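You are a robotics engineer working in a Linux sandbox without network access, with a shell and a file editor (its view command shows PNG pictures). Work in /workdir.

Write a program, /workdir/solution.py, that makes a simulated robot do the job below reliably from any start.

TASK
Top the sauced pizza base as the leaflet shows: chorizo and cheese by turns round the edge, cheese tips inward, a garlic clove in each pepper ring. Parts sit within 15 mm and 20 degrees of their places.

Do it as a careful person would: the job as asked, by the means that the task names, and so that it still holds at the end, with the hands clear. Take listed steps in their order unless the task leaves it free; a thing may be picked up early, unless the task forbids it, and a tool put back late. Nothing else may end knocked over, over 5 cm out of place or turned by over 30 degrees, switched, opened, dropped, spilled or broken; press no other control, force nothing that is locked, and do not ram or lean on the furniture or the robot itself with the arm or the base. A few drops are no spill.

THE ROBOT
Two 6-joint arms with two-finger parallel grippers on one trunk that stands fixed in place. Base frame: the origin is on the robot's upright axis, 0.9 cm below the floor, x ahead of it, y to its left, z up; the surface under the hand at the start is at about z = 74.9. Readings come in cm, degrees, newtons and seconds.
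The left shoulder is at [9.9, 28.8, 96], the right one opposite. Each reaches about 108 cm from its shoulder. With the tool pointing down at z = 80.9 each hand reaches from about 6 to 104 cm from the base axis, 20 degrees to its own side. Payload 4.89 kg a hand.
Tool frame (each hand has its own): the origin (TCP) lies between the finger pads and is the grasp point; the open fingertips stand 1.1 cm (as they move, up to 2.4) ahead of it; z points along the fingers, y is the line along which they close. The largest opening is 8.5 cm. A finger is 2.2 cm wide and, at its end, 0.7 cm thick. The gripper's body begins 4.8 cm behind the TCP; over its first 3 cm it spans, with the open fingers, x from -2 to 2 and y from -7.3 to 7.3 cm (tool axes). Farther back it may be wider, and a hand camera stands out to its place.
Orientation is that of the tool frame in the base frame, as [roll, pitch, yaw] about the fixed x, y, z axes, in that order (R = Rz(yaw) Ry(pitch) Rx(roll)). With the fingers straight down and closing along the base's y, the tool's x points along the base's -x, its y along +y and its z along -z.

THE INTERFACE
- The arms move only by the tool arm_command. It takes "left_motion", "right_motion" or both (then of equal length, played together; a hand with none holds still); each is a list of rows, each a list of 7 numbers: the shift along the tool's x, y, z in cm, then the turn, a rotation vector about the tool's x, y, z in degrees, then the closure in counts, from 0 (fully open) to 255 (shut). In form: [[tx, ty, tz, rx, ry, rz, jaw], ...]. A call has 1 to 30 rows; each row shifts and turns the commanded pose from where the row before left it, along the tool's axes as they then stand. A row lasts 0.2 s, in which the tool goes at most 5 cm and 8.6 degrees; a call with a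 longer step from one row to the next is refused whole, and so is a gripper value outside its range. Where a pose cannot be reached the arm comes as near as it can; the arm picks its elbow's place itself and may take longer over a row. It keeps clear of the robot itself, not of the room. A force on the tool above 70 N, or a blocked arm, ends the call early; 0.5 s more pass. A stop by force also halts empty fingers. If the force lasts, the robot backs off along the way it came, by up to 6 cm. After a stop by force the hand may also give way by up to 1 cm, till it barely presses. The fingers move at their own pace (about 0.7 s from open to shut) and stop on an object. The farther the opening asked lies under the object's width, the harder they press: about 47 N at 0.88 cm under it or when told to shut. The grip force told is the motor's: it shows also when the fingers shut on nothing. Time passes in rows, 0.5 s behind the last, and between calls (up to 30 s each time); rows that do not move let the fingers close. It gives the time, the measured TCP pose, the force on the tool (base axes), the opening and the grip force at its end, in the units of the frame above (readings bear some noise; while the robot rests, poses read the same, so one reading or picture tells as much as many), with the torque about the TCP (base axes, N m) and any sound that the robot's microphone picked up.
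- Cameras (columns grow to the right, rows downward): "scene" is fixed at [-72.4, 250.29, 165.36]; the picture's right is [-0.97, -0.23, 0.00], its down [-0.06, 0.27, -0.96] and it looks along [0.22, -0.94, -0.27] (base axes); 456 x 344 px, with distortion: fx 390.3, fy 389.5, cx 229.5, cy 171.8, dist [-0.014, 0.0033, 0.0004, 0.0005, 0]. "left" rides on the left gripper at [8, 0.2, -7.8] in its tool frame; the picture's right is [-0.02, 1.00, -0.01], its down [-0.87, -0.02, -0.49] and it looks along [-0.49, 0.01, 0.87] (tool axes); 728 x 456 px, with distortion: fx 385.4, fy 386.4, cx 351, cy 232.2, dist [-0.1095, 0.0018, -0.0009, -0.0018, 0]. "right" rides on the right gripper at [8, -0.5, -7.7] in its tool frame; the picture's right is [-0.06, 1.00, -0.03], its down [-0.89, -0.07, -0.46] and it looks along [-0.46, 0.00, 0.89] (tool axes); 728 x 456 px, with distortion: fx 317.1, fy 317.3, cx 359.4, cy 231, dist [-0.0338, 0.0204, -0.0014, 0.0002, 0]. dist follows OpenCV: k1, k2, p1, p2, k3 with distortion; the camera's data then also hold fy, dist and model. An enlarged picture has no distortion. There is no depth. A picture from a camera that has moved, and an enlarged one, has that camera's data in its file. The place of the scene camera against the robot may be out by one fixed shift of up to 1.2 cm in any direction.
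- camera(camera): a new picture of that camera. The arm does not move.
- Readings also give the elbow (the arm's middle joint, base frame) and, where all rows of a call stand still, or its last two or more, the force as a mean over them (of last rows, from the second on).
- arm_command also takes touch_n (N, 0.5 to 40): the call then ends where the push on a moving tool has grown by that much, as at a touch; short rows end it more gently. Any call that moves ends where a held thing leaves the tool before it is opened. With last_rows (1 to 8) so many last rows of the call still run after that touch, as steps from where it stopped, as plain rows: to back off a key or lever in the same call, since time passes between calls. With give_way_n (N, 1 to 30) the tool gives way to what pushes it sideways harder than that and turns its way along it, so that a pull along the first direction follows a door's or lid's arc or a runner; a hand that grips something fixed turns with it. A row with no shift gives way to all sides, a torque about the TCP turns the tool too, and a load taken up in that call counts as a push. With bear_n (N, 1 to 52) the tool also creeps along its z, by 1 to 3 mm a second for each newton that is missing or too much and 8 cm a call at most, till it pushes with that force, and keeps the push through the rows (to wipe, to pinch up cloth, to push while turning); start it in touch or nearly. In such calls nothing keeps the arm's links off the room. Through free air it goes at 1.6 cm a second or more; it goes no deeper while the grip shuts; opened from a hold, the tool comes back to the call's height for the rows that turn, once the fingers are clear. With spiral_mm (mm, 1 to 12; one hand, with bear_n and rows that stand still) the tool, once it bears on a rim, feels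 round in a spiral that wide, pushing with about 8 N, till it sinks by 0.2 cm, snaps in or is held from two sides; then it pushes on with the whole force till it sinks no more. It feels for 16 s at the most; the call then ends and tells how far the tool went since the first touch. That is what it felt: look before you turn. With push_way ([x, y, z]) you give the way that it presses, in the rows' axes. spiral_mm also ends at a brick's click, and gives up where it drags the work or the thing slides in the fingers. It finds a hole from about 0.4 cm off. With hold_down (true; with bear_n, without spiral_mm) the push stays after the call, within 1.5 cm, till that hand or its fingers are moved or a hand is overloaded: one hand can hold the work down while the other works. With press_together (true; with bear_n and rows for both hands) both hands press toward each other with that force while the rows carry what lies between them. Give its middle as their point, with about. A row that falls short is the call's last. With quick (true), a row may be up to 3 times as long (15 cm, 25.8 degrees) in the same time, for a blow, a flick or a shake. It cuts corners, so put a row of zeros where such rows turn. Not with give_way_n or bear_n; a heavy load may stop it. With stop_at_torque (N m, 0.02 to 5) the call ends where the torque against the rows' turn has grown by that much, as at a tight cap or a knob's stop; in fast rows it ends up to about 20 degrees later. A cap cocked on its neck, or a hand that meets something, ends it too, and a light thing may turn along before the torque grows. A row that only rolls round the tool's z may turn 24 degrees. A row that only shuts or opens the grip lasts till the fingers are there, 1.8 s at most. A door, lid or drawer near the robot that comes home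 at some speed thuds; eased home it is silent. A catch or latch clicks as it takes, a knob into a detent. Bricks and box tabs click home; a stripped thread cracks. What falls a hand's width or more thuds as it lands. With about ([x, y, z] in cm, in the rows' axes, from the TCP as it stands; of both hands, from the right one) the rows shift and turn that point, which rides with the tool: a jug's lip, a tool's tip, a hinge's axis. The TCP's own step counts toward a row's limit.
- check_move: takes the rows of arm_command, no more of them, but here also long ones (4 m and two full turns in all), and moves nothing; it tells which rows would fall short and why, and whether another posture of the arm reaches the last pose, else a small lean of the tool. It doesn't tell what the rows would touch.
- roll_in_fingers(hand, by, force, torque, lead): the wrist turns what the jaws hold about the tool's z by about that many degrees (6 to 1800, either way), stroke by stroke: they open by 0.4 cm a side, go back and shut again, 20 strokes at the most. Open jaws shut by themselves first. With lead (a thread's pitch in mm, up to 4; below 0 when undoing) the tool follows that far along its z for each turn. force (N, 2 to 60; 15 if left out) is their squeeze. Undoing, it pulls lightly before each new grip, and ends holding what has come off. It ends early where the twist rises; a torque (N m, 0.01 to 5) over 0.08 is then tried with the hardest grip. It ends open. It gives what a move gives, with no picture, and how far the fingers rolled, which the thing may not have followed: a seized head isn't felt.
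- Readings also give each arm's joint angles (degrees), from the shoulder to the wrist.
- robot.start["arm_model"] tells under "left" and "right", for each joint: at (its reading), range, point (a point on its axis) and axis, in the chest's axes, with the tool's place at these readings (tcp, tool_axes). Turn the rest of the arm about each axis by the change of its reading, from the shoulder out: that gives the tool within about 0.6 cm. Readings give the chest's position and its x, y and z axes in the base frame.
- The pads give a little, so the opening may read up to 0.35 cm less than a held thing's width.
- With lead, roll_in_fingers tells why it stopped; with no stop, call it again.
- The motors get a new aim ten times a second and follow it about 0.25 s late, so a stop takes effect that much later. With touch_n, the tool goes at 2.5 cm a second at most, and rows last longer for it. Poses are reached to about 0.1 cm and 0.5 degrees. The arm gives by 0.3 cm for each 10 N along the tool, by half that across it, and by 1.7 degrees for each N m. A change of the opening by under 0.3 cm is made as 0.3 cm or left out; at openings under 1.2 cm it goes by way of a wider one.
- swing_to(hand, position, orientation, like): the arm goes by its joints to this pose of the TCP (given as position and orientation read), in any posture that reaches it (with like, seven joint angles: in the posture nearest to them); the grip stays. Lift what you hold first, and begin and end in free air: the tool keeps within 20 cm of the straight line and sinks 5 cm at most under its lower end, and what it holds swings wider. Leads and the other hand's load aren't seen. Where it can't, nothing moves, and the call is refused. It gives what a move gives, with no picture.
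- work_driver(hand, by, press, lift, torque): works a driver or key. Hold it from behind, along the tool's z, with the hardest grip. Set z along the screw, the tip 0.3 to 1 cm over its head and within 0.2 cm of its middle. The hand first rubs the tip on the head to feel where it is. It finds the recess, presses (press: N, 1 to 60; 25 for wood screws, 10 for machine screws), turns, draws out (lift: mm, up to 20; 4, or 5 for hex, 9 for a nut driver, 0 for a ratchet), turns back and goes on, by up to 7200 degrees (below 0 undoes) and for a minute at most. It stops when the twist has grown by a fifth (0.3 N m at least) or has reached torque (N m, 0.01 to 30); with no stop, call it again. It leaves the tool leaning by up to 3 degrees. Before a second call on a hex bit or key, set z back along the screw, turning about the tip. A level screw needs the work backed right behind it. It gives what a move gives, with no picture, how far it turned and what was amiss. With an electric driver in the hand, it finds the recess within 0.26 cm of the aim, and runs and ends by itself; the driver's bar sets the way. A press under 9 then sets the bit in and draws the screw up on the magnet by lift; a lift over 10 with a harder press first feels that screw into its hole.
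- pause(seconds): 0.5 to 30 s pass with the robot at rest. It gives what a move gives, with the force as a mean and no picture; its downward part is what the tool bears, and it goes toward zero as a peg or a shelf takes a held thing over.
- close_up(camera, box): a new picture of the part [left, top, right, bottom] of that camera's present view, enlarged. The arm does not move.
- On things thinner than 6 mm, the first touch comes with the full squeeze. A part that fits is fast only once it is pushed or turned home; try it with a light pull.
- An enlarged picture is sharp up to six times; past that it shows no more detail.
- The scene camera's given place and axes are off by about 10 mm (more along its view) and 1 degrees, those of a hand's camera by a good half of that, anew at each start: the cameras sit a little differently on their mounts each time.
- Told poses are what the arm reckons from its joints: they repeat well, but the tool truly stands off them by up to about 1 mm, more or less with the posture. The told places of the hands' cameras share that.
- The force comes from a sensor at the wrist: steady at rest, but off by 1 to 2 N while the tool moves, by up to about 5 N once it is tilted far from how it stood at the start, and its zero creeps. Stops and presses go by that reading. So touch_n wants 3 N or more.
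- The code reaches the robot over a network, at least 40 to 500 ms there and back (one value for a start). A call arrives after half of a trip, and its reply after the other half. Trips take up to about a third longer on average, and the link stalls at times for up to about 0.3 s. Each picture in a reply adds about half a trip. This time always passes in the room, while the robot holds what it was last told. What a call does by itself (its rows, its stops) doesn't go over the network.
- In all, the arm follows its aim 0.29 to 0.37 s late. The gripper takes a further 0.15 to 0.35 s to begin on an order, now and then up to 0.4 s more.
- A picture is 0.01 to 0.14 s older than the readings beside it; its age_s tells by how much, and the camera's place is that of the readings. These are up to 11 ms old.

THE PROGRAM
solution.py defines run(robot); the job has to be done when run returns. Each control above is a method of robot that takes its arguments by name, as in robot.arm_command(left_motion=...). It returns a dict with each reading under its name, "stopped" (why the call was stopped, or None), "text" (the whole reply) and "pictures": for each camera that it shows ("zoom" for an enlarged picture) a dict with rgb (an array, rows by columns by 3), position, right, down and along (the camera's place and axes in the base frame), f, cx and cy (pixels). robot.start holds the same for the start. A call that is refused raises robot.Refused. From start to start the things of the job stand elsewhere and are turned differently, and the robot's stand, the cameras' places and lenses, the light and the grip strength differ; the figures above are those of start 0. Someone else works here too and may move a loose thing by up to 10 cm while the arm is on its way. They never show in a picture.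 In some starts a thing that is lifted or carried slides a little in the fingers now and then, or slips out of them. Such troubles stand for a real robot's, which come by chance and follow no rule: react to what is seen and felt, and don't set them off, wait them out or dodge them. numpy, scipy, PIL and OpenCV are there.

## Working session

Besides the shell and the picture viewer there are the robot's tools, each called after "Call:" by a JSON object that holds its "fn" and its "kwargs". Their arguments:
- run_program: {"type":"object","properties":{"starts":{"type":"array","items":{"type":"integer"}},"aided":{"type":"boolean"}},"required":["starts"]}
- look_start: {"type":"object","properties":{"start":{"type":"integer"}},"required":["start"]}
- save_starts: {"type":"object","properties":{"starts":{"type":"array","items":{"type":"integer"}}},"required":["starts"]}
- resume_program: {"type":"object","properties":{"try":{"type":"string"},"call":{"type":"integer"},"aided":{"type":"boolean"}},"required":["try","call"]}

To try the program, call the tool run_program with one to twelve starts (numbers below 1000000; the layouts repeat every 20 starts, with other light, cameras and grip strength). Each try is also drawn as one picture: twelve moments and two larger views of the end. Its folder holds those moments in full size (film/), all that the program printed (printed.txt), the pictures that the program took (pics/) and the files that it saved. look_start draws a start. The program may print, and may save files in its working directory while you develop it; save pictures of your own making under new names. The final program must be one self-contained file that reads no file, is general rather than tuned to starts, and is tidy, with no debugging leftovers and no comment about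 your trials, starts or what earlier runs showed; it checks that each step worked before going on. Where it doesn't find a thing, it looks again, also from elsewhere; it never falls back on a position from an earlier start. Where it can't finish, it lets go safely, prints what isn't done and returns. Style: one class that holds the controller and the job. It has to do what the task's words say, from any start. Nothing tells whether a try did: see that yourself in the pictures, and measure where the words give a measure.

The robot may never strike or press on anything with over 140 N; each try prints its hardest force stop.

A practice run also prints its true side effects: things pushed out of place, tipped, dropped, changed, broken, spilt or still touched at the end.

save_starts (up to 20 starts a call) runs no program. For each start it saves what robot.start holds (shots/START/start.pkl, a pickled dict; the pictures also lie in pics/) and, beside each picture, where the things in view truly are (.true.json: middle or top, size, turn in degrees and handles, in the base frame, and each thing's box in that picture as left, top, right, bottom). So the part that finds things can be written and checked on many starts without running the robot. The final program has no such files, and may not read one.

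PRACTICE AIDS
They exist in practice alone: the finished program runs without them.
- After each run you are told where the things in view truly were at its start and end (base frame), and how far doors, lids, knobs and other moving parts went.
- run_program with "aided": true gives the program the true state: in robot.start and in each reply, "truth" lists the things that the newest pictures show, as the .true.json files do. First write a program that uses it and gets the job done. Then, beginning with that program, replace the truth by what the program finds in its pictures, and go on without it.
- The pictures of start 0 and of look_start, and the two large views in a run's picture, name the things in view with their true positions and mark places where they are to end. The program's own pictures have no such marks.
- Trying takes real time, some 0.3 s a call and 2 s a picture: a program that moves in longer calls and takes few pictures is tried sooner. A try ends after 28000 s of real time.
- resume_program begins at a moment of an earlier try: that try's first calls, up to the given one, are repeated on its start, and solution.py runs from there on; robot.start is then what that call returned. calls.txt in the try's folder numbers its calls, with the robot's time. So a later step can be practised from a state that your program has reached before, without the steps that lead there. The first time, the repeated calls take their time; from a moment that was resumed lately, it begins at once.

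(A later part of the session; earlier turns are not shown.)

```bash
cd /workdir/dev; cat p1_geo.py p3_ctl.py
```

```text
"""Top a sauced pizza base as its leaflet shows.

Lengths are in cm, angles in degrees and forces in newtons, all in the robot's base frame.
The toppings' shapes are given for a sauce disc of radius SAUCE_RADIUS and scale with it.
"""
from functools import lru_cache, partial
from itertools import combinations, product
from types import SimpleNamespace

import cv2
import numpy as np
from scipy.ndimage import gaussian_filter, gaussian_filter1d
from scipy.optimize import least_squares
from scipy.spatial import ConvexHull
from scipy.spatial.transform import Rotation

SIDE = {"left": 1, "right": -1}
UP = np.array([0.0, 0.0, 1.0])
COMPASS = np.array([(np.cos(angle), np.sin(angle), 0.0) for angle in np.arange(8) * np.pi / 4])
FINGERS_DOWN = np.diag([-1.0, 1.0, -1.0])
WORK_AREA = (24.0, -72.0, 122.0, 72.0)
RELIEF_DENSITY = 8
NOMINAL_TABLE = 74.9
WIDE_OPEN = 8.5
FREE_SIGHT = np.array([-np.sin(0.3), 0.0, np.cos(0.3)])
JOINT_SHELL = 7.0 * Rotation.create_group("I").apply([0.6, 0.0, 0.8])

SAUCE_RADIUS = 13.0
SAUCE_HEIGHT = 1.27
PAN_RADIUS = 15.0
CRUST_HEIGHT = 1.5
PAN_PROFILE = ((13.2, SAUCE_HEIGHT), (14.0, SAUCE_HEIGHT + CRUST_HEIGHT), (14.5, 3.35), (PAN_RADIUS, 3.35))
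BOARD_HEIGHT = 1.2
# The leaflet, in units of its width: (right, up the sheet) from the middle of its lower edge.
LEAFLET_SLOPE = 60.0
LEAFLET_LENGTH = 0.73
LEAFLET_DISCS = np.array([(-0.36, 0.46), (-0.12, 0.46), (0.12, 0.46), (0.36, 0.46),
                          (-0.36, 0.151), (-0.12, 0.146), (0.12, 0.174), (0.36, 0.164)])
LEAFLET_DISC_SIZES = np.array([(0.095, 0.078)] * 7 + [(0.095, 0.095)])
LEAFLET_ICONS = np.array([(-0.041, 0.612), (0.199, 0.612), (0.439, 0.612), (-0.281, 0.302), (-0.041, 0.302)])
INNER_CIRCLE, OUTER_CIRCLE = 4.67, 10.4

RINGS, FIRM = ("green ring", "yellow ring"), ("cheese", "garlic")
THICKNESS = {"chorizo": 0.8, "cheese": 0.9, "garlic": 1.2, "green ring": 0.9, "yellow ring": 0.9}
# How much narrower than the topping the fingers are set. Rings, which a grip from outside
# would snap, are held by spreading the fingers inside them.
SQUEEZE = {"chorizo": 0.2, "cheese": 0.15, "garlic": 0.17, "green ring": -0.35, "yellow ring": -0.35}
# Laying these a little toward the middle leaves room for the fingers at the cheese's ends.
INSET = {"chorizo": 0.0, "cheese": 0.3, "garlic": 0.25, "green ring": 0.25, "yellow ring": 0.25}
SYMMETRY = {"chorizo": 15, "cheese": 360, "garlic": 360, "green ring": 90, "yellow ring": 90}
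PLACE_TOLERANCE, TURN_TOLERANCE = 1.0, 14.0
SEEN, SURE = 0.2, 0.3
HOVER = 4.5
PAD_WIDTH, PAD_THICKNESS = 2.2, 0.725

# Ways to hold a topping: (closing direction, point between the pads' middles, cost) in its own frame.
RING_GRIPS = [(angle, (0, 0), 0) for angle in (45, 135)] + [(angle, (0, 0), 6) for angle in (9, 81, 99, 171)]
GRIPS = {"chorizo": [(angle, (0, 0), 0) for angle in range(0, 180, 15)],
         "cheese": [(0, (0, 0), 0)] + [(angle, (1.6, 0), 60) for angle in (90, 75, 105)],
         "garlic": [(90 + angle, (-0.1, 0), 1.4 * abs(angle)) for angle in (0, -15, 15, -30, 30)] + [(2, (0, 0.24), 50)],
         "green ring": RING_GRIPS, "yellow ring": RING_GRIPS}
# Free room beside the closed fingers, and what it costs to have no more than that.
ROOM_COSTS = ((1.3, 0), (0.9, 2), (0.65, 5), (0.45, 11), (0.3, 24), (0.15, 50))
REGRASP_COST = 35
ROLLING_RADIUS, MOST_ROLLS = 0.78, 6


# Camera places for the left hand; the right hand's are mirrored.
SWEEP = ((36, 40, 10, 0), (58, 42, 9, 0), (79, 44, 15, 3), (68, 24, 30, 14), (58, 16, 10, 0), (36, 12, 10, 0))
SWEEP_SHIFTS = ((0, 0, 0), (4, -6, -3), (-4, 7, -6))
CALIBRATION_VIEWS = (((-24, 4, 29), -30), ((-2, 22, 30), 60), ((-6, -18, 32), -110),
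                     ((-12, 20, 30), -120), ((-14, -16, 30), 50), ((3, 4, 25), -20))


# ---------------------------------------------------------------- geometry

def unit(vectors):
    return vectors / np.linalg.norm(vectors, axis=-1, keepdims=True)


def heading(angle):
    """Level unit vectors at these angles from the x axis."""
    angle = np.radians(angle)
    return np.stack([np.cos(angle), np.sin(angle), np.zeros_like(angle)], axis=-1)


def bearing(vector):
    return np.degrees(np.arctan2(vector[..., 1], vector[..., 0]))


def wrap(angle, period=360.0):
    return (angle + period / 2) % period - period / 2


def turn(rotation_vector):
    return Rotation.from_rotvec(rotation_vector, degrees=True).as_matrix()


def swing(start, end):
    """Rotation vector of the shortest turn from one direction to another."""
    axis = np.cross(start, end)
    sine = np.linalg.norm(axis)
    return axis / max(sine, 1e-12) * np.degrees(np.arctan2(sine, np.dot(start, end)))


def tilt(axes):
    """How far a frame's z axis is off the vertical."""
    return np.degrees(np.arccos(min(abs(axes[2, 2]), 1.0)))


def apart(first, second):
    """Distance as seen from above."""
    return np.linalg.norm(np.asarray(first)[..., :2] - np.asarray(second)[..., :2], axis=-1)


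def level_grid(area, z, density):
    """Points of a level plane; rows run along y and columns along x."""
    x, y = np.meshgrid(area[0] + np.arange(round((area[2] - area[0]) * density)) / density,
                       area[1] + np.arange(round((area[3] - area[1]) * density)) / density)
    return np.dstack([x, y, np.full_like(x, z)]).astype(np.float32)


def height_at(relief, points):
    """The heights that a map of the work area gives under these points."""
    cells = np.round((points[..., :2] - WORK_AREA[:2]) * RELIEF_DENSITY).astype(int)
    cells = np.clip(cells, 0, np.array(relief.shape[::-1]) - 1)
    return relief[cells[..., 1], cells[..., 0]]


def climb(score, starts, spread, rounds=10, count=40, shrink=0.8):
    """Raise score(rows of parameters) from each start by a narrowing random search.

    Returns the results and their scores, the best first.
    """
    noise = np.random.default_rng(0)
    best = np.array(starts, float, ndmin=2)
    rows, size = np.arange(len(best))[:, None], best.shape[1]
    blend = best
    for step in range(rounds):
        trials = blend[:, None] + noise.normal(size=(len(best), count, size)) * spread * shrink ** step
        trials[:, 0], trials[:, 1] = best, blend
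        scores = score(trials.reshape(-1, size)).reshape(len(best), count)
        leaders = trials[rows, np.argsort(-scores, axis=1)[:, :count // 8]]
        best, blend = leaders[:, 0], leaders.mean(axis=1)
    order = np.argsort(-scores.max(axis=1))
    return best[order], scores.max(axis=1)[order]


def closure(gap):
    return float(255 * (1 - np.clip(gap / WIDE_OPEN, 0, 1)))


def fingertip(gap):
    """How far the fingertips stand ahead of the TCP; their links swing on an arc."""
    return np.sqrt(5.75 ** 2 - (gap / 2 - 0.57) ** 2) - 3.3


def finger_boxes(gap):
    """Pads, finger links and knuckles as boxes (low corner, high corner) in the tool frame."""
    tip, boxes = fingertip(gap), []
    for side in (-1, 1):
        for half_width, inner, outer, top, bottom in ((PAD_WIDTH / 2, 0.0, PAD_THICKNESS, 3.9, 0.0),
                                                      (1.4, 0.7, 1.5, 3.9, 1.8),
                                                      (2.0, 0.0, 3.1, 8.0, 3.7)):
            low, high = sorted((side * (gap / 2 + inner), side * (gap / 2 + outer)))
            boxes.append(((-half_width, low, tip - top), (half_width, high, tip - bottom)))
    return boxes


def box_points(low, high, spacing):
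    """Points all over the faces of a box."""
    lines = [np.linspace(a, b, int(np.ceil((b - a) / spacing)) + 1) for a, b in zip(low, high)]
    points = np.stack(np.meshgrid(*lines), axis=-1).reshape(-1, 3)
    return points[(np.isclose(points, low) | np.isclose(points, high)).any(axis=1)]


@lru_cache(maxsize=256)
def hand_points(gap, margin):
    """The hand's outside in the tool frame, widened sideways by the margin."""
    body = [((-4.2, -6.6, -9.5), (4.2, 6.6, -6.0)), ((-4.5, -4.5, -20.0), (4.5, 4.5, -7.0)),
            ((4.0, -3.5, -13.0), (12.0, 3.5, -6.0))]
    wider = np.array([margin, margin, 0.0])
    boxes = zip(finger_boxes(gap) + body, [0.3, 0.7, 1.0] * 2 + [2.0] * 3)
    return np.vstack([box_points(low - wider, high + wider, spacing) for (low, high), spacing in boxes])


def tool_axes(yaw, lean=(0.0, 0.0, 0.0)):
    """The tool turned about the vertical and then leant by a level rotation vector."""
    return turn(lean) @ turn(UP * yaw) @ FINGERS_DOWN


def above(pose):
    """The pose from which the hand comes down to this one, square to its closing direction."""
    position, axes = pose
    return position + HOVER * unit(UP - axes[2, 1] * axes[:, 1]), axes


# ---------------------------------------------------------------- cameras

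def make_view(pictures, camera, hand, fingers):
    """A picture with its camera; `told` keeps the camera's place before calibration."""
    picture = pictures[camera]
    eye = np.array(picture["position"], float)
    axes = np.array([picture["right"], picture["down"], picture["along"]], float)
    return SimpleNamespace(
        camera=camera, hand=hand, eye=eye, axes=axes, told=(eye, axes),
        rgb=np.ascontiguousarray(picture["rgb"], np.float32),
        focal=np.array([picture["f"], picture.get("fy", picture["f"])]),
        centre=np.array([picture["cx"], picture["cy"]]),
        dist=np.array(picture.get("dist", np.zeros(5)), float),
        fingers=fingers, clear=np.ones(picture["rgb"].shape[:2], np.uint8))


def remounted(view, error):
    """The view with the shift and turn of the camera on its mount taken into account."""
    eye, axes = view.told
    return SimpleNamespace(**{**vars(view), "eye": eye + error[:3] @ axes,
                              "axes": turn(error[3:]) @ axes})


def project(view, points):
    local = (points - view.eye) @ view.axes.T
    flat = np.clip(local[..., :2] / np.maximum(local[..., 2:], 1e-3), -1.5, 1.5)
    x, y = flat[..., 0], flat[..., 1]
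    k1, k2, p1, p2, k3 = view.dist
    square = x * x + y * y
    capped = np.minimum(square, 2.5)
    radial = 1 + capped * (k1 + capped * (k2 + capped * k3))
    bent = np.stack([x * radial + 2 * p1 * x * y + p2 * (square + 2 * x * x),
                     y * radial + 2 * p2 * x * y + p1 * (square + 2 * y * y)], axis=-1)
    return bent * view.focal + view.centre


def cast(eye, directions, z):
    """Where rays from the eye meet the level z."""
    return eye + directions * (z - eye[2]) / directions[..., 2:]


def sample(view, points):
    """The colours seen at a grid of points, and whether each point is in clear view."""
    pixels = project(view, points).astype(np.float32)
    colours = cv2.remap(view.rgb, pixels, None, cv2.INTER_LINEAR,
                        borderMode=cv2.BORDER_REPLICATE)
    ahead = unit(points - view.eye) @ view.axes[2] > 0.58
    return colours, (cv2.remap(view.clear, pixels, None, cv2.INTER_NEAREST) > 0) & ahead


def hide(view, corners, margin):
    """Mark the part of the view that a convex body with these corners covers."""
    corners = np.asarray(corners, float)
    shares = np.linspace(0, 0.5, 4)[:, None, None, None]
    points = (corners[:, None] * shares + corners[None] * (1 - shares)).reshape(-1, 3)
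    points = points[(points - view.eye) @ view.axes[2] > 0.5]
    if len(points) > 2:
        hull = cv2.convexHull(project(view, points).astype(np.int32))
        cv2.fillConvexPoly(view.clear, hull, 0)
        cv2.polylines(view.clear, [hull], True, 0, int(2 * np.radians(margin) * view.focal[0]) + 1)


def log_colour(colours):
    """Differences of this depend little on the light and on the camera's colour cast."""
    return np.log(colours + np.float32(15))



# ---------------------------------------------------------------- the robot and its job

class PizzaTopper:
    """Drives both arms, keeps a model of the table, and lays the toppings one by one."""

    def __init__(self, robot):
        self.robot = robot
        self.reading = robot.start
        self.gap = dict.fromkeys(SIDE, WIDE_OPEN)
        self.camera_error = {hand: np.zeros(6) for hand in SIDE}
        self.grey = {camera: np.zeros(3) for camera in (*SIDE, "zoom")}
        self.mount = {}
        for hand in SIDE:
            position, axes = self.pose(hand)
            view = make_view(robot.start["pictures"], hand, hand, [])
            self.mount[hand] = (view, (view.eye - position) @ axes, view.axes @ axes)
        self.parked = set()
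        self.table = NOMINAL_TABLE
        self.pizza = self.leaflet = self.drawn_crust = None
        self.boards, self.loose, self.places, self.order = [], [], [], []
        self.mistaken, self.doubted, self.failed_grasps = [], [], []
        self.holding = None
        self.searches = self.rolls = 0
        self.map_table()

    # ------------------------------------------------------------ the arms

    def pose(self, hand):
        axes = Rotation.from_euler("xyz", self.reading[f"{hand}_orientation"], degrees=True).as_matrix()
        return np.array(self.reading[f"{hand}_position"], float), axes

    def posture(self, hand, position, axes):
        """How the arm stands at a tool pose: its heading, its wrist joints, and whether it gets there."""
        model = self.robot.start["arm_model"][hand]
        joints = np.array(model["point"]) + self.robot.start["chest position"]
        reach = np.linalg.norm(np.cross(np.diff(joints[2:5], axis=0), model["axis"][1]), axis=1).sum()
        sideways = (joints[5] - joints[0]) @ model["axis"][1]
        flange = np.subtract(model["tcp"], model["point"][5])
        length = abs(flange @ model["axis"][6])
        wrist = position - length * axes[:, 2]
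        azimuth = bearing(wrist - joints[0]) - np.degrees(np.arcsin(sideways / max(apart(wrist, joints[0]), 20)))
        across = heading(azimuth + 90)
        forward = unit(np.cross(axes[:, 2], across))
        knee = wrist - forward * np.sqrt(flange @ flange - length ** 2)
        stretch = np.hypot((knee - joints[0]) @ heading(azimuth), knee[2] - joints[0, 2])
        roll = np.degrees(np.arccos(np.clip(-axes[:, 0] @ forward, -1, 1)))
        return SimpleNamespace(azimuth=azimuth, roll=roll, stretch=stretch,
                               joints=np.array([wrist, knee, knee - sideways * across]),
                               spare=min(reach - 0.4 - stretch, stretch - 16))

    def reaches(self, hand, position, axes):
        posture = self.posture(hand, position, axes)
        return posture.spare > 0.3 and posture.roll < 160

    def within_reach(self, hand, position, axes):
        """The pose, shifted along the arm's heading till the arm gets there."""
        for _ in range(6):
            posture = self.posture(hand, position, axes)
            if posture.spare > -0.02:
                break
            position = position + heading(posture.azimuth) * posture.spare * np.sign(posture.stretch - 50)
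        return position, axes

    def line(self, hand, start, end, step=4.0):
        """Poses from start to end, one for each row; the wrist keeps off its end stops."""
        def coordinates(position, axes):
< truncated lines 332-381 >
        best = (worst([start] + direct, 1.5, 2.0), direct)
        lowest = max(start[0][2], goal[0][2])
        front = self.leaflet[0] - 12 if self.leaflet is not None else WORK_AREA[2]
        for z, limit in product(np.arange(lowest, max(lowest, self.table + 34) + 1, 1.5), (WORK_AREA[2], front)):
            if best[0] < 0:
                break
            first, last = (self.within_reach(hand, np.r_[position[:2], z], axes) for position, axes in (start, goal))
            bends = [(np.minimum(position, (limit, np.inf, np.inf)), axes)
                     for position, axes in (first, last) if position[0] > limit]
            stops = [start, first, *bends, last, goal]
            up, *across, down = (self.line(hand, *leg) for leg in zip(stops, stops[1:]))
            across = sum(across, [])
            risk = max(worst(across, 1.5, 2.0), worst(up + down, 0.1, -0.3))
            best = min(best, (risk, up + across + down), key=lambda way: way[0])
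        return best[1]

    def travel(self, hand, goal):
        """Bring a hand to a pose through free air, with the other hand out of the way."""
        for other in SIDE.keys() - {hand}:
            self.park(other)
        self.parked.discard(hand)
        arrived = self.follow(hand, self.route(hand, goal) + [goal] * 2)
        return arrived and np.linalg.norm(self.pose(hand)[0] - goal[0]) < 1.0

    def park(self, hand):
        if hand not in self.parked:
            self.parked.add(hand)
            self.follow(hand, self.route(hand, (np.array([42.0, 54.0 * SIDE[hand], 106.0]), tool_axes(0))))

    def lower(self, hand, goal):
        """Go straight to the goal below, slowly at the end, till a touch; tells the way left."""
        start = self.pose(hand)
        near = (goal[0] + 1.2 * unit(start[0] - goal[0]), goal[1])
        self.follow(hand, self.line(hand, start, near, 0.4) + self.line(hand, near, goal, 0.12), touch_n=4)
        return self.pose(hand)[0][2] - goal[0][2]

    def lift(self, hand, height=HOVER):
        position, axes = self.pose(hand)
        heights = [*np.linspace(0.3, 1.2, 3), *np.linspace(1.2, height, 4)[1:], height, height]
        return self.follow(hand, [(position + rise * UP, axes) for rise in heights])

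    # ------------------------------------------------------------ the cameras

    def aim(self, hand, eye, target, yaw=0.0):
        """The tool pose that has the camera at `eye` and the target in view beside the fingers."""
        upright = tool_axes(yaw)
        axes = turn(swing(upright @ FREE_SIGHT, unit(np.subtract(target, eye)))) @ upright
        return eye - axes @ self.mount[hand][1], axes

    def prepare(self, view):
        """The calibrated view, with what the fingers cover marked."""
        view = remounted(view, self.camera_error[view.hand])
        view.clear, view.grey = np.ones_like(view.clear), self.grey[view.camera]
        for corners in view.fingers:
            hide(view, corners, 2.0 if self.camera_error[view.hand].any() else 5.0)
        return view

    def look(self, hand, target=None, radius=4.5):
        """A new picture; with a target, an enlarged one of that radius round it."""
        position, axes = self.pose(hand)
        if target is None:
            camera, reply = hand, self.robot.camera(camera=hand)
        else:
            lens, offset, camera_axes = self.mount[hand]
            lens.told = (position + axes @ offset, camera_axes @ axes.T)
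            lens = remounted(lens, self.camera_error[hand])
            size = np.array(lens.rgb.shape[1::-1])
            half = radius * lens.focal[1] / max((target - lens.eye) @ lens.axes[2], 1.0)
            half = size * np.clip(half / size[1], 0.07, 0.49)
            middle = np.clip(project(lens, target), half, size - 1 - half)
            box = [int(edge) for edge in (*(middle - half), *(middle + half))]
            camera, reply = "zoom", self.robot.close_up(camera=hand, box=box)
        fingers = [position + np.array(list(product(*zip(*box)))) @ axes.T
                   for box in finger_boxes(min(self.reading[f"{hand}_finger_gap"], WIDE_OPEN))]
        return self.prepare(make_view(reply["pictures"], camera, hand, fingers))

    def look_from(self, hand, eye, target, yaw=0.0, radius=None):
        """A picture of the target from this place, or from as near to it as the hand gets."""
        self.gap[hand] = WIDE_OPEN
        for back in range(0, 40, 2):
            pose = self.aim(hand, eye - back * heading(-20.0 * SIDE[hand]), target, yaw)
            if self.posture(hand, *pose).spare > 2 and self.hand_intrusion(hand, pose, WIDE_OPEN, 1.5) < -3:
                break
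        self.travel(hand, pose)
        return self.look(hand) if radius is None else self.look(hand, target, radius)

    def look_twice(self, hand, target):
        """Two enlarged pictures of a spot from well apart, along lines of sight that are free."""
        self.gap[hand] = WIDE_OPEN
        here, axes = self.pose(hand)
        spots = target + np.vstack([2.2 * COMPASS, np.zeros(3)])
        present = float(np.clip(bearing(-axes[:, 0]), -100, 100))
        options = []
        for distance, slant, azimuth, yaw in product((24, 33, 42), (10, 22, 34), range(0, 360, 30),
                                                     (present, 0.0)):
            sight = heading(float(azimuth)) * np.sin(np.radians(slant)) + UP * np.cos(np.radians(slant))
            pose = self.aim(hand, target + distance * sight, target, yaw)
            lean = tilt(pose[1])
            if lean < 40 and self.reaches(hand, *pose) and self.hand_intrusion(hand, pose, WIDE_OPEN, 1.5) < -3:
                blocked = (self.intrusion(spots[:, None] + np.arange(2.0, distance)[:, None] * sight) > 0).mean()
                cost = 60 * blocked + 0.4 * distance + 0.1 * lean + 0.4 * abs(slant - 22) + 0.03 * abs(yaw - present)
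                options.append((cost, sight, pose))
        if len(options) < 2:
            return []
        pair = min(combinations(options, 2),
                   key=lambda two: two[0][0] + two[1][0] + 250 * max(0, two[0][1] @ two[1][1] - 0.8))
        views = []
        for _, _, pose in sorted(pair, key=lambda option: np.linalg.norm(option[2][0] - here)):
            self.travel(hand, pose)
            views.append(self.look(hand, target, 6.5))
        return views

    # ------------------------------------------------------------ the model of the table

    def laid(self):
        return [place.piece for place in self.places if place.piece]

    def map_table(self):
        """Draw how high things stand: `ground` without the toppings, `relief` with them."""
        def cells(points):
            return np.round((points[:, :2] - WORK_AREA[:2]) * RELIEF_DENSITY).astype(np.int32)

        def add(loops, height):
            covered = cv2.fillPoly(np.zeros(relief.shape, np.uint8), loops, 1) > 0
            relief[covered] = np.maximum(relief[covered], height)

        grid = level_grid(WORK_AREA, self.table, RELIEF_DENSITY)
        relief = grid[..., 2].copy()
        for board in self.boards:
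            add([cells(board)], self.table + BOARD_HEIGHT)
        if self.pizza is not None:
            pan = np.interp(apart(grid, self.pizza.centre) / self.pizza.scale, *zip(*PAN_PROFILE), right=0)
            relief = np.maximum(relief, self.table + pan * self.pizza.scale)
        self.ground = relief.copy()
        if self.leaflet is not None:
            away, width = heading(self.leaflet[3]), self.leaflet[4]
            depth = (grid - self.leaflet[:3]) @ away
            beside = abs((grid - self.leaflet[:3]) @ np.cross(away, UP)) > width / 2 + 0.2
            slope = np.radians(LEAFLET_SLOPE)
            height = np.clip((depth + 0.4) * np.tan(slope), 0, LEAFLET_LENGTH * width * np.sin(slope) + 0.5)
            relief = np.maximum(relief, self.table + np.where(depth > 0.46 * width, 100, height * ~beside))
        for piece in self.laid() + [piece for piece in self.loose if piece.score > SURE]:
            body = body_points(piece, self.pizza.scale)
            hole = cells(piece.centre + self.pizza.scale * RING_HOLE @ piece.axes.T)
            add([cv2.convexHull(cells(body))[:, 0]] + [hole] * (piece.kind in RINGS), body[:, 2].max())
        self.relief = relief

    def sweep(self, shift):
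        """Pictures of the whole table and of what stands behind it."""
        views = []
        for hand in sorted(SIDE, key=self.parked.__contains__):
            for x, y, ahead, inward in SWEEP:
                eye = np.array([x, y * SIDE[hand], NOMINAL_TABLE + 40]) + np.multiply(shift, (1, SIDE[hand], 1))
                views.append(self.look_from(hand, eye, eye + (ahead, -inward * SIDE[hand], -40)))
            if self.leaflet is not None:
                views += self.look_beside_leaflet(hand)
        return views

    def look_beside_leaflet(self, hand):
        corner = on_leaflet(self.leaflet, (-0.5 * SIDE[hand], 0))
        frame = np.array([heading(self.leaflet[3]), heading(self.leaflet[3] + 90 * SIDE[hand]), UP])
        return [self.look_from(hand, corner + eye @ frame, corner + (11, 7, 0) @ frame)
                for eye in ((-7, 3, 33), (-3, 17, 30))]

    def free_spot(self, spots):
        """Of these points on a flat top, the one with the most free room round it, or None."""
        circles = np.arange(0.0, 8.1, 0.5)[:, None, None] * heading(np.arange(0.0, 360.0, 6.0))
        room = [np.r_[self.intrusion(spot + circles) > 0.3, True].argmax() for spot in spots]
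        return spots[int(np.argmax(room))] if max(room, default=0) > 7 else None

    def spots_before_pan(self):
        centre = np.r_[self.pizza.centre[:2], self.table]
        return [centre + turn(UP * self.leaflet[3]) @ (-back, aside * side, 0)
                for aside, side, back in product(range(0, 22, 3), (-1, 1), (22, 25, 28))]

    def touch_table(self):
        """Find the table's height with the fingertips at a bare spot."""
        hand = "right"
        spot = self.free_spot(self.spots_before_pan())
        if spot is None:
            return
        self.gap[hand] = 1.5
        level, axes = spot + UP * fingertip(self.gap[hand]), tool_axes(0)
        if not self.travel(hand, (level + UP * HOVER, axes)):
            return
        self.lower(hand, (level + UP * 0.9, axes))
        if not self.follow(hand, self.line(hand, self.pose(hand), (level - UP * 0.9, axes), 0.07), touch_n=3):
            self.table = self.pose(hand)[0][2] - fingertip(self.gap[hand]) + 0.03
        self.lift(hand)

    def balance(self, views):
        """Take the bare table's colour as grey for each camera that took these views."""
        grid = level_grid((40, -55, 100, 55), self.table, 1)
        bare = self.intrusion(grid[:, :, None] + 1.5 * COMPASS) < 0.1
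        for camera in {view.camera for view in views}:
            seen = [sample(view, grid) for view in views if view.camera == camera]
            colours = np.vstack([log_colour(colours[clear & bare]) for colours, clear in seen])
            if len(colours):
                self.grey[camera][:] = np.median(colours, axis=0)

    def take_stock(self, views):
        """Find the leaflet, the boards and the loose toppings in views of the whole table."""
        leaflet = find_leaflet(views, self.table)
        if leaflet is not None:
            self.leaflet = leaflet
        for view in views:
            hide(view, leaflet_corners(self.leaflet), 0.3)
        self.boards = find_boards(views, self.table, self.pizza)
        self.map_table()
        self.balance(views)
        self.loose = find_toppings(views, self.pizza, self.ground, self.laid())
        for piece, ghost in product(self.loose, self.mistaken):
            if piece.kind == ghost.kind and apart(piece.centre, ghost.centre) < 1.0:
                piece.score *= 0.5
        self.map_table()

    def survey(self):
        """Find the pizza base and the leaflet, calibrate the cameras and map the table."""
        views, of_pan = [], []
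        for shift in SWEEP_SHIFTS:
            views += self.sweep(shift)
            sauce, self.leaflet = spot_sauce(views, self.table + SAUCE_HEIGHT), find_leaflet(views, self.table)
            if sauce is not None and self.leaflet is not None:
                break
        else:
            raise RuntimeError("the pizza base or the leaflet is nowhere to be seen")
        self.map_table()
        for hand in reversed(SIDE):
            views += self.look_beside_leaflet(hand)
            for offset, yaw in CALIBRATION_VIEWS:
                eye = sauce[0] + np.multiply(offset, (1, SIDE[hand], 1))
                of_pan.append(self.look_from(hand, eye, sauce[0], yaw * SIDE[hand]))
        for touched in (False, True):
            *sauce, self.camera_error = calibrate(views + of_pan, *sauce, self.table if touched else None)
            self.pizza = SimpleNamespace(centre=sauce[0], scale=sauce[1] / SAUCE_RADIUS, yaw=self.leaflet[3])
            self.table = sauce[0][2] - SAUCE_HEIGHT * self.pizza.scale
            self.take_stock([self.prepare(view) for view in views])
            if not touched:
                self.touch_table()

    def read_leaflet(self):
        hand, width = "right", self.leaflet[4]
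        facing = unit(UP * 0.8 - heading(self.leaflet[3]))
        middle, from_above = on_leaflet(self.leaflet, [(0.05, 0.46), LEAFLET_DISCS[-1]])
        self.order = read_order(self.look_from(hand, middle + 42 * facing, middle, radius=0.33 * width), self.leaflet)
        view = self.look_from(hand, from_above + 32 * facing, from_above, radius=0.13 * width)
        self.places, self.drawn_crust = read_pattern(view, self.leaflet)

    def locate_pizza(self):
        """Measure where the base stands and how it is turned; gives the pictures taken for it."""
        hand = min(SIDE, key=self.parked.__contains__)
        centre, radius = self.pizza.centre, SAUCE_RADIUS * self.pizza.scale
        for _ in range(3):
            views = [self.look_from(hand, centre + (-7, aside * SIDE[hand], 41), centre, radius=1.27 * radius)
                     for aside in (-7, 9)]
            if all(sauce_in_place(view, centre, radius, 1.5) for view in views):
                break
            sauce = spot_sauce([self.look(hand)], centre[2])
            if sauce is not None:
                centre = sauce[0]
        centre = centre_sauce(views, centre, radius)
        if centre is None:
            raise RuntimeError("the pizza base is nowhere to be seen")
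        ridge = centre + UP * CRUST_HEIGHT * self.pizza.scale + radius * CRUST_BAND
        waves = sum(crust_waves(*sample(view, ridge)) for view in views)
        yaw = crust_turn(waves, self.drawn_crust, self.pizza.yaw)
        spin = turn(UP * (yaw - self.pizza.yaw))
        for piece in self.laid():
            piece.centre, piece.axes = centre + spin @ (piece.centre - self.pizza.centre), spin @ piece.axes
        self.pizza.centre, self.pizza.yaw = centre, yaw
        self.map_table()
        self.balance(views)
        return views
```

```bash
cd /workdir/dev; cat p4_job.py; cat devlog.py; cat lg.sh
```

```text
    def fit(self, guess, views, search):
        return fit_topping(guess, views, self.pizza, self.ground, search)

    def examine(self, guess):
        """Measure a topping and its loose neighbours from near by; None where it isn't there."""
        hand = max(SIDE, key=lambda hand: SIDE[hand] * guess.centre[1] + 16 * (hand not in self.parked))
        views = self.look_twice(hand, guess.centre)
        if not views:
            return None
        for index, other in enumerate(self.loose):
            if all(sample(view, body_points(other, self.pizza.scale)[None])[1].all() for view in views):
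                self.loose[index] = self.fit(other, views, "thorough")
        piece = self.fit(guess, views, "thorough")
        return piece if piece.score > SURE else None

    def still_there(self, hand, piece):
        """Whether a topping lies as measured; a doubt that a second measuring has settled doesn't count."""
        if any(matches(piece, earlier, 0.25) for earlier in self.doubted):
            return True
        seen = self.fit(piece, [self.look(hand, piece.centre)], "level")
        if seen.score > SEEN and matches(seen, piece, 0.45):
            return True
        self.doubted.append(piece)
        return False

    # ------------------------------------------------------------ picking and placing

    def rate_hold(self, hand, pose, width):
        """The cost of holding something at this tool pose, and the free room beside the fingers."""
        lean = tilt(pose[1])
        if lean > 55 or not (self.reaches(hand, *pose) and self.reaches(hand, *above(pose))):
            return np.inf, 0
        cost = (lean / 14) ** 2 + 0.03 * self.posture(hand, *pose).roll
        for room, price in ROOM_COSTS:
            depth = self.hand_intrusion(hand, pose, width + room, room / 2)
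            if depth < 0:
                return cost + price, room
        return (cost + 120 + 100 * depth if depth < 1.3 else np.inf), room

    def plan(self, piece, goals):
        """The cheapest hand and grasp that take the topping to one of the goals, or None."""
        best, lowest = None, np.inf
        for grasp, hand in product(grasps(piece.kind, self.pizza.scale), SIDE):
            if grasp.cost >= lowest:
                break
            pick = (piece.centre + piece.axes @ grasp.position, piece.axes @ grasp.axes)
            cost, pick_room = self.rate_hold(hand, pick, grasp.width)
            cost += grasp.cost + 5 * (hand in self.parked) + max(0, -15 - SIDE[hand] * piece.centre[1])
            cost += 40 * sum(apart(position, pick[0]) < 2 and abs(axes[:, 1] @ pick[1][:, 1]) > 0.93
                             for position, axes in self.failed_grasps)
            for goal in goals:
                if cost + goal.cost < lowest:
                    put = (goal.centre + goal.axes @ grasp.position, goal.axes @ grasp.axes)
                    put_cost, put_room = self.rate_hold(hand, put, grasp.width)
                    if cost + goal.cost + put_cost < lowest:
                        lowest = cost + goal.cost + put_cost
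                        best = SimpleNamespace(hand=hand, grasp=grasp, goal=goal, cost=lowest,
                                               pick=pick, pick_room=pick_room, put=put, put_room=put_room)
        return best

    def misses(self, piece):
        return sum(apart(position, piece.centre) < 2.5 for position, _ in self.failed_grasps)

    def holds(self, plan):
        """Whether the hand has the topping: a firm one by feel, a soft one also by sight."""
        hand, grasp, kind = plan.hand, plan.grasp, plan.goal.kind
        felt = self.reading[f"{hand}_grasp_force"] > 0.8
        if felt or kind in FIRM:
            return felt
        position, axes = self.pose(hand)
        axes = axes @ grasp.axes.T
        held = topping(kind, position - axes @ grasp.position, axes)
        return self.fit(held, [self.look(hand, held.centre, 3.5)], "level").score > SEEN

    def grip(self, piece, plan):
        """Close the fingers gently, a little tighter after each miss; on a firm topping, till they feel it."""
        hand = plan.hand
        self.set_gap(hand, plan.grasp.width - SQUEEZE[piece.kind] * (1 + 0.25 * min(self.misses(piece), 3)))
        for _ in range(2):
            if piece.kind in FIRM and self.reading[f"{hand}_grasp_force"] < 1.5:
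                self.set_gap(hand, self.gap[hand] - 0.31)

    def pick_up(self, piece, plan):
        """Take the topping and lift it; False where it has moved or the grasp missed."""
        hand, room = plan.hand, max(plan.pick_room, 0.45)
        self.gap[hand] = loose_gap(plan.grasp, room + 1.0)
        if self.travel(hand, above(plan.pick)):
            if not self.still_there(hand, piece):
                return False
            self.set_gap(hand, loose_gap(plan.grasp, room))
            if self.lower(hand, plan.pick) < 0.3:
                self.grip(piece, plan)
                self.holding = plan
            self.lift(hand)
            if self.holding and self.holds(plan):
                return True
            if self.holding:
                self.put_down(plan, plan.pick, room)
        self.failed_grasps.append(plan.pick)
        return False

    def let_go(self, room):
        self.set_gap(self.holding.hand, loose_gap(self.holding.grasp, np.clip(0.6 * room, 0.2, 0.7)))
        self.holding = None

    def put_down(self, plan, pose, room):
        """Lower what the hand holds to the pose, or onto what stops it earlier, and let go."""
        hand = plan.hand
        if self.lower(hand, pose) > 0.1:
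            position, axes = self.pose(hand)
            self.follow(hand, [(position + 0.1 * UP, axes)] * 2)
        self.let_go(room)
        self.lift(hand)

    def carry(self, plan, pose):
        """Bring what the hand holds over the pose; False where it slipped out or didn't get there."""
        for _ in range(3):
            arrived = self.travel(plan.hand, above(pose))
            if not self.holds(plan):
                self.let_go(1.0)
                return False
            if arrived:
                return True
        return False

    def overturned(self, piece):
        return piece.roll != 0 and self.rolls < MOST_ROLLS

    def roll_over(self, piece):
        """Roll a clove onto its proper face under the fingertips; False where it has no room for that."""
        scale, gap = self.pizza.scale, 0.3
        foot = np.r_[piece.centre[:2], height_at(self.ground, piece.centre)]
        way = np.sign(piece.roll) * heading(bearing(piece.axes[:, 0]) + 90)
        arc = way * ROLLING_RADIUS * scale * np.radians(min(abs(piece.roll), 150))
        height = scale * np.ptp(CLOVE @ turn((piece.roll, 0, 0))[2])
        start = foot + UP * (height + 0.2 + fingertip(gap)) - arc / 2
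        if np.ptp(height_at(self.relief, foot + arc / 2 + np.linspace(0, 3, 7)[:, None, None] * COMPASS)) > 0.1:
            return False
        for hand, twin in product(sorted(SIDE, key=self.parked.__contains__), (0, 180)):
            axes = tool_axes(wrap(bearing(way), 180) + twin)
            first, last = (start, axes), (start + 2 * arc, axes)
            if all(self.rate_hold(hand, pose, gap)[0] < 30 for pose in (first, last)):
                self.gap[hand] = gap
                self.rolls += 1
                if self.travel(hand, above(first)) and self.lower(hand, first) < 0.4:
                    self.follow(hand, [self.pose(hand)] * 10, bear_n=4)
                    here = self.pose(hand)
                    self.follow(hand, self.line(hand, here, (here[0] + 2 * arc, axes), 0.11), bear_n=4)
                    piece.centre = piece.centre + arc
                self.lift(hand)
                return True
        return False

    # ------------------------------------------------------------ the job

    def as_drawn(self, place, inset=0.0, spin=0):
        """The place's topping as the leaflet has it, but set in toward the middle and turned by so much."""
        yaw = self.pizza.yaw + place.angle
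        offset = (place.radius - inset) * heading(yaw) + UP * THICKNESS[place.kind] / 2
        return topping(place.kind, self.pizza.centre + self.pizza.scale * offset, turn(UP * (yaw + spin)),
                       place=place, cost=0)

    def goal(self, place, spin):
        """Where to lay the place's topping; a clove goes in the middle of its ring."""
        goal = self.as_drawn(place, INSET[place.kind], spin)
        for ring in self.places:
            if place.kind == "garlic" and ring.kind in RINGS and ring.angle == place.angle and ring.piece:
                goal.centre[:2] = ring.piece.centre[:2]
        return goal

    def open_places(self, kind):
        return [place for place in self.places if place.kind == kind and not place.piece]

    def plan_transfer(self, piece):
        """A plan to lay the topping in an open place, or on a free spot from where that is easier."""
        kind = piece.kind
        goals = [self.goal(place, spin) for place in self.open_places(kind) for spin in range(0, 360, SYMMETRY[kind])]
        direct = None if self.overturned(piece) else self.plan(piece, goals)
        spot = self.free_spot(self.spots_before_pan())
        if spot is None or direct and direct.cost < REGRASP_COST + 15:
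            return direct
        rests = []
        for yaw in range(0, SYMMETRY[kind], 60):
            rest = topping(kind, spot + UP * THICKNESS[kind] * self.pizza.scale / 2, turn(UP * yaw),
                           piece.roll, place=None)
            onward = self.plan(rest, goals)
            if onward:
                rest.cost = REGRASP_COST + onward.cost
                rests.append(rest)
        return self.plan(piece, rests + ([direct.goal] if direct else []))

    def book(self, piece):
        """Enter a topping in the open place that it fills; False where it fills none."""
        for place in self.open_places(piece.kind):
            if matches(piece, self.as_drawn(place), PLACE_TOLERANCE) and not self.overturned(piece):
                place.piece = piece
                return True
        return False

    def check_topping(self, guess, views):
        """See how a topping lies, and book it to its place or with the loose ones; False where it is gone."""
        piece = self.fit(guess, views, "level")
        if piece.score < SURE or not self.book(piece):
            piece = self.examine(piece if piece.score > SURE else guess)
            if piece and not self.book(piece):
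                self.loose.append(piece)
        self.map_table()
        return piece is not None

    def deliver(self, piece, plan):
        """Lay what the hand holds at its goal, or back if the base has moved; False where it got lost."""
        hand, goal, radius = plan.hand, plan.goal, SAUCE_RADIUS * self.pizza.scale
        if self.carry(plan, plan.put) and (
                not goal.place or sauce_in_place(self.look(hand), self.pizza.centre, radius, 0.7)):
            self.put_down(plan, plan.put, plan.put_room)
            self.set_gap(hand, loose_gap(plan.grasp, 3.0))
            return self.check_topping(goal, [self.look(hand, goal.centre)])
        if self.holding and self.carry(plan, plan.pick):
            self.put_down(plan, plan.pick, plan.pick_room)
            self.loose.append(piece)
            self.inspect()
            return True
        if self.holding:
            raise RuntimeError("the arm is blocked")
        return False

    def transfer(self, piece):
        """Take a topping toward its place; whatever goes wrong, the model shows what is left to do."""
        self.map_table()
        if self.overturned(piece) and self.roll_over(piece):
            self.loose.append(piece)
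            return
        plan = self.plan_transfer(piece)
        if plan is None:
            self.failed_grasps.append((piece.centre, np.zeros((3, 3))))
        if plan is None or not self.pick_up(piece, plan):
            self.loose.append(piece)
        elif not self.deliver(piece, plan):
            self.failed_grasps.append(plan.pick)
            self.inspect()
            self.search()

    def search(self):
        """Look the whole table over again, from other places than the last time."""
        self.searches += 1
        self.take_stock(self.sweep(SWEEP_SHIFTS[self.searches % len(SWEEP_SHIFTS)]))

    def next_topping(self, kind):
        """Take a topping of this kind off the list of loose ones and measure it; None if none is left."""
        def rank(piece):
            on_pan = piece.score > SURE and apart(piece.centre, self.pizza.centre) < PAN_RADIUS * self.pizza.scale
            return piece.score + on_pan - 0.05 * self.misses(piece)

        def could_be(piece):
            return piece.kind == kind or piece.score < SURE and {piece.kind, kind} == {"cheese", "garlic"}

        for _ in range(4):
            guess = max(filter(could_be, self.loose), key=rank, default=None)
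            if guess is None:
                break
            self.loose = [piece for piece in self.loose if piece is not guess]
            piece = self.examine(topping(kind, guess.centre, guess.axes))
            if piece:
                return piece
            self.mistaken.append(guess)
        return None

    def lay(self, kind):
        """Fill the places of one of the leaflet's steps."""
        fruitless = 0
        for _ in range(8 + 3 * len(self.open_places(kind))):
            if not self.open_places(kind) or fruitless > len(SWEEP_SHIFTS):
                break
            piece = self.next_topping(kind)
            fruitless = 0 if piece else fruitless + 1
            if piece is None:
                self.search()
            elif not self.book(piece):
                self.transfer(piece)
            self.map_table()

    def inspect(self):
        """Measure the base and all that lies on it again."""
        views = self.locate_pizza()
        for place in self.places:
            if place.piece:
                piece, place.piece = place.piece, None
                self.check_topping(piece, views)

    def work(self):
        for hand in SIDE:
            self.park(hand)
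        self.survey()
        self.read_leaflet()
        self.locate_pizza()
        for kind in self.order + 2 * self.order:
            if self.open_places(kind):
                self.lay(kind)
                self.inspect()

    def finish(self):
        """Set down what is still held, clear the hands and tell what isn't done."""
        if self.holding:
            position, axes = self.pose(self.holding.hand)
            self.put_down(self.holding, (np.r_[position[:2], self.table + 2], axes), 1.0)
        for hand in SIDE:
            self.park(hand)
        missing = [place.kind for place in self.places if not place.piece]
        if missing or not self.places:
            print("Not done; still to be laid:", ", ".join(missing) or "all toppings")
        else:
            print("The pizza is topped as the leaflet shows.")


def run(robot):
    topper = PizzaTopper(robot)
    try:
        topper.work()
    except (RuntimeError, robot.Refused) as trouble:
        print("Stopped:", trouble)
    topper.finish()


import pickle, time, traceback
NAME={'chorizo slice':'chorizo','sheep cheese piece':'cheese','garlic clove':'garlic','green pepper ring':'green ring','yellow pepper ring':'yellow ring'}
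LIMIT=1000
Base=PizzaTopper
def f1(a): return '('+' '.join('%.1f'%x for x in a)+')'
def f2(a): return '('+' '.join('%.2f'%x for x in a)+')'
def tl(axes): return np.degrees(np.arccos(np.clip(abs(axes[2,2]),0,1)))
class PizzaTopper(Base):
    def __init__(s, robot):
        s.T=[]; s.log=[]; s.tag='survey'; s.t0=time.time(); s.now=[]; s.out=open('log.txt','w'); s.n=0; s.ev=[]; s.maxgrip=0; s.maxf=0; s.fits=[]
        class Wrap:
            start=robot.start; Refused=robot.Refused
            def __getattr__(w,n):
                def f(**k):
                    r=getattr(robot,n)(**k); s.n+=1; s.note(r)
                    if s.n==LIMIT: raise RuntimeError('call limit')
                    if 'bear_n' in k: s.say('  bear',f2(r['left_position']),f1(r['left_force']),f2(r['right_position']),f1(r['right_force']))
                    if n=='arm_command':
                        s.maxgrip=max(s.maxgrip,r['left_grasp_force'],r['right_grasp_force']); s.maxf=max(s.maxf,*(np.linalg.norm(r[h+'_force']) for h in SIDE))
                        if r['stopped']: s.say('  STOP',r['stopped'][:140])
                    return r
                return f
        super().__init__(Wrap()); s.note(robot.start)
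    def say(s,*a): print(f'[{s.n}/{len(s.log)}]',*a,file=s.out,flush=True)
    def event(s,*a): s.say('!!',*a); s.ev.append(f'{a[0]}@{s.n}')
    def note(s,r):
        s.now=r.get('truth') or []
        for t in s.now:
            if not any(u['name']==t['name'] and np.linalg.norm(np.subtract(u['centre'],t['centre']))<.5 for u in s.T): s.T.append(dict(t,seen=len(s.log)))
    def true(s,p):
        c=[t for t in s.now if NAME.get(t['name'])==p.kind and apart(t['centre'],p.centre)<4]
        if not c: return ''
        t=min(c,key=lambda t:apart(t['centre'],p.centre))
        return 'true-me %s yaw %.0f tilt %.0f'%(f2(t['centre']-p.centre),wrap(t['yaw']-bearing(p.axes[:,0]),SYMMETRY[p.kind]),t['tilt'])
    def look(s,hand,target=None,radius=4.5):
        v=super().look(hand,target,radius); v.index=len(s.log)
        s.log.append(dict(hand=hand,tag=s.tag,fingers=v.fingers,P=None if target is None else list(target),truth=s.now,n=s.n)); return v
    def travel(s,hand,goal):
        ok=super().travel(hand,goal)
        if not ok and not s.reading['stopped']: s.event('short',hand,f1(goal[0]),f1(s.pose(hand)[0]),s.reading[hand+'_joint angles'],s.reading['text'][-260:].replace('\n',' '))
        return ok
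    def fit(s,g,views,search):
        p=super().fit(g,views,search); s.fits.append((SimpleNamespace(kind=g.kind,centre=g.centre.copy(),axes=g.axes.copy()),[v.index for v in views],search,SimpleNamespace(**vars(p))))
        s.say('  fit',search,len(views),p.kind,f1(p.centre),'d',f2(p.centre-g.centre),'yaw %.0f (%.0f) tilt %.0f score %.2f'%(bearing(p.axes[:,0]),wrap(bearing(p.axes[:,0])-bearing(g.axes[:,0]),SYMMETRY[p.kind]),tl(p.axes),p.score),'roll %.0f'%p.roll if p.kind=='garlic' else '',s.true(p)); return p
    def examine(s,g):
        p=super().examine(g)
        if p is None: s.event('notthere',g.kind,f1(g.centre))
        return p
    def plan_transfer(s,piece):
        t=time.process_time(); p=super().plan_transfer(piece)
        if p is None: s.event('noplan',piece.kind,f1(piece.centre)); return p
        s.say('PLAN',piece.kind,p.hand,'to',p.goal.place.angle if p.goal.place else 'REST','cost %.0f grasp %.0f dir %.0f w %.2f rooms %.2f %.2f leans %.0f %.0f t %.1f'%(p.cost,p.grasp.cost,bearing(p.grasp.axes[:,1])%180,p.grasp.width,p.pick_room,p.put_room,tl(p.pick[1]),tl(p.put[1]),time.process_time()-t))
        if not p.goal.place: s.ev.append(f'rest@{s.n}')
        return p
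    def set_gap(s,hand,gap):
        super().set_gap(hand,gap)
        if s.grip_force(hand)>.5: s.say('  gap ask %.2f got %.2f F %.1f'%(gap,s.reading[hand+'_finger_gap'],s.grip_force(hand)))
    def grip_force(s,hand): return s.reading[hand+'_grasp_force']
    def holds(s,plan):
        ok=super().holds(plan); s.say('  holds',ok,'F %.1f'%s.grip_force(plan.hand))
        if not ok: s.event('lost',plan.goal.kind,f1(s.pose(plan.hand)[0]))
        return ok
    def still_there(s,hand,piece):
        ok=super().still_there(hand,piece)
        if not ok: s.event('doubt',piece.kind)
        return ok
    def roll_over(s,piece):
        ok=super().roll_over(piece); s.event('roll',ok); return ok
    def lower(s,hand,goal):
        left=super().lower(hand,goal)
        if abs(left)>.08 or s.reading['stopped']: s.say('  lower left %.2f'%left,f1(s.reading[hand+'_force']))
        if left>.25 and s.places: s.event('touch')
        return left
    def check_topping(s,g,views):
        n=len(s.laid()); r=super().check_topping(g,views)
        if len(s.laid())==n and getattr(g,'place',1): s.event('off',g.kind)
        return r
    def take_stock(s,views):
        super().take_stock(views); s.say('STOCK',' '.join('%s(%.0f,%.0f)%.2f'%(p.kind[:3],*p.centre[:2],p.score) for p in s.loose))
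    def search(s): s.event('search'); super().search()
    def inspect(s):
        s.say('INSPECT'); super().inspect()
    def locate_pizza(s):
        c=s.pizza.centre; v=super().locate_pizza(); s.say('PIZZA',f2(s.pizza.centre),s.pizza.yaw,'k %.3f table %.2f'%(s.pizza.scale,s.table))
        if apart(c,s.pizza.centre)>.4: s.event('panmoved')
        return v
    def work(s):
        try:
            super().work()
            s.tag='final'; s.final=s.locate_pizza()
            k=s.pizza.scale; g=level_grid((-16,-16,16,16),0,14)[::-1,::-1].transpose(1,0,2)*k@turn(UP*s.pizza.yaw).T+s.pizza.centre+UP*.8
            cv2.imwrite('top.png',sample(s.final[0],g)[0][...,::-1].astype(np.uint8))
            if s.now:
                worst=[]
                for pl in s.places:
                    yaw=s.pizza.yaw+pl.angle; c=s.pizza.centre+k*pl.radius*heading(yaw)
                    m=[t for t in s.now if NAME.get(t['name'])==pl.kind and apart(t['centre'],c)<3]
                    if not m: m=[t for t in s.T if NAME.get(t['name'])==pl.kind and apart(t['centre'],c)<3][-1:]
                    worst.append((apart(m[0]['centre'],c),abs(wrap(m[0]['yaw']-yaw,SYMMETRY[pl.kind]))*(pl.kind!='chorizo'),m[0]['tilt']) if m else (9,0,0))
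                print('TRUE worst',f2(np.max(worst,axis=0)))
        except Exception: s.say(traceback.format_exc()); raise
        finally:
            pickle.dump(dict(T=s.T,log=s.log,fits=s.fits,**{n:getattr(s,n) for n in ('camera_error','grey','table','pizza','leaflet','boards','loose','places','order','drawn_crust')}),open('data.pkl','wb'))
            print('grip %.1f force %.1f real %.0fs'%(s.maxgrip,s.maxf,time.time()-s.t0),' '.join(s.ev[:30]))
# usage: lg.sh run from to [width]
awk -F'[][/]' -v a=$2 -v b=$3 '$2>=a && $2<=b' /workdir/runs/$1/log.txt | sed 's/  */ /g' | cut -c1-${4:-190} | head -${5:-60}
```

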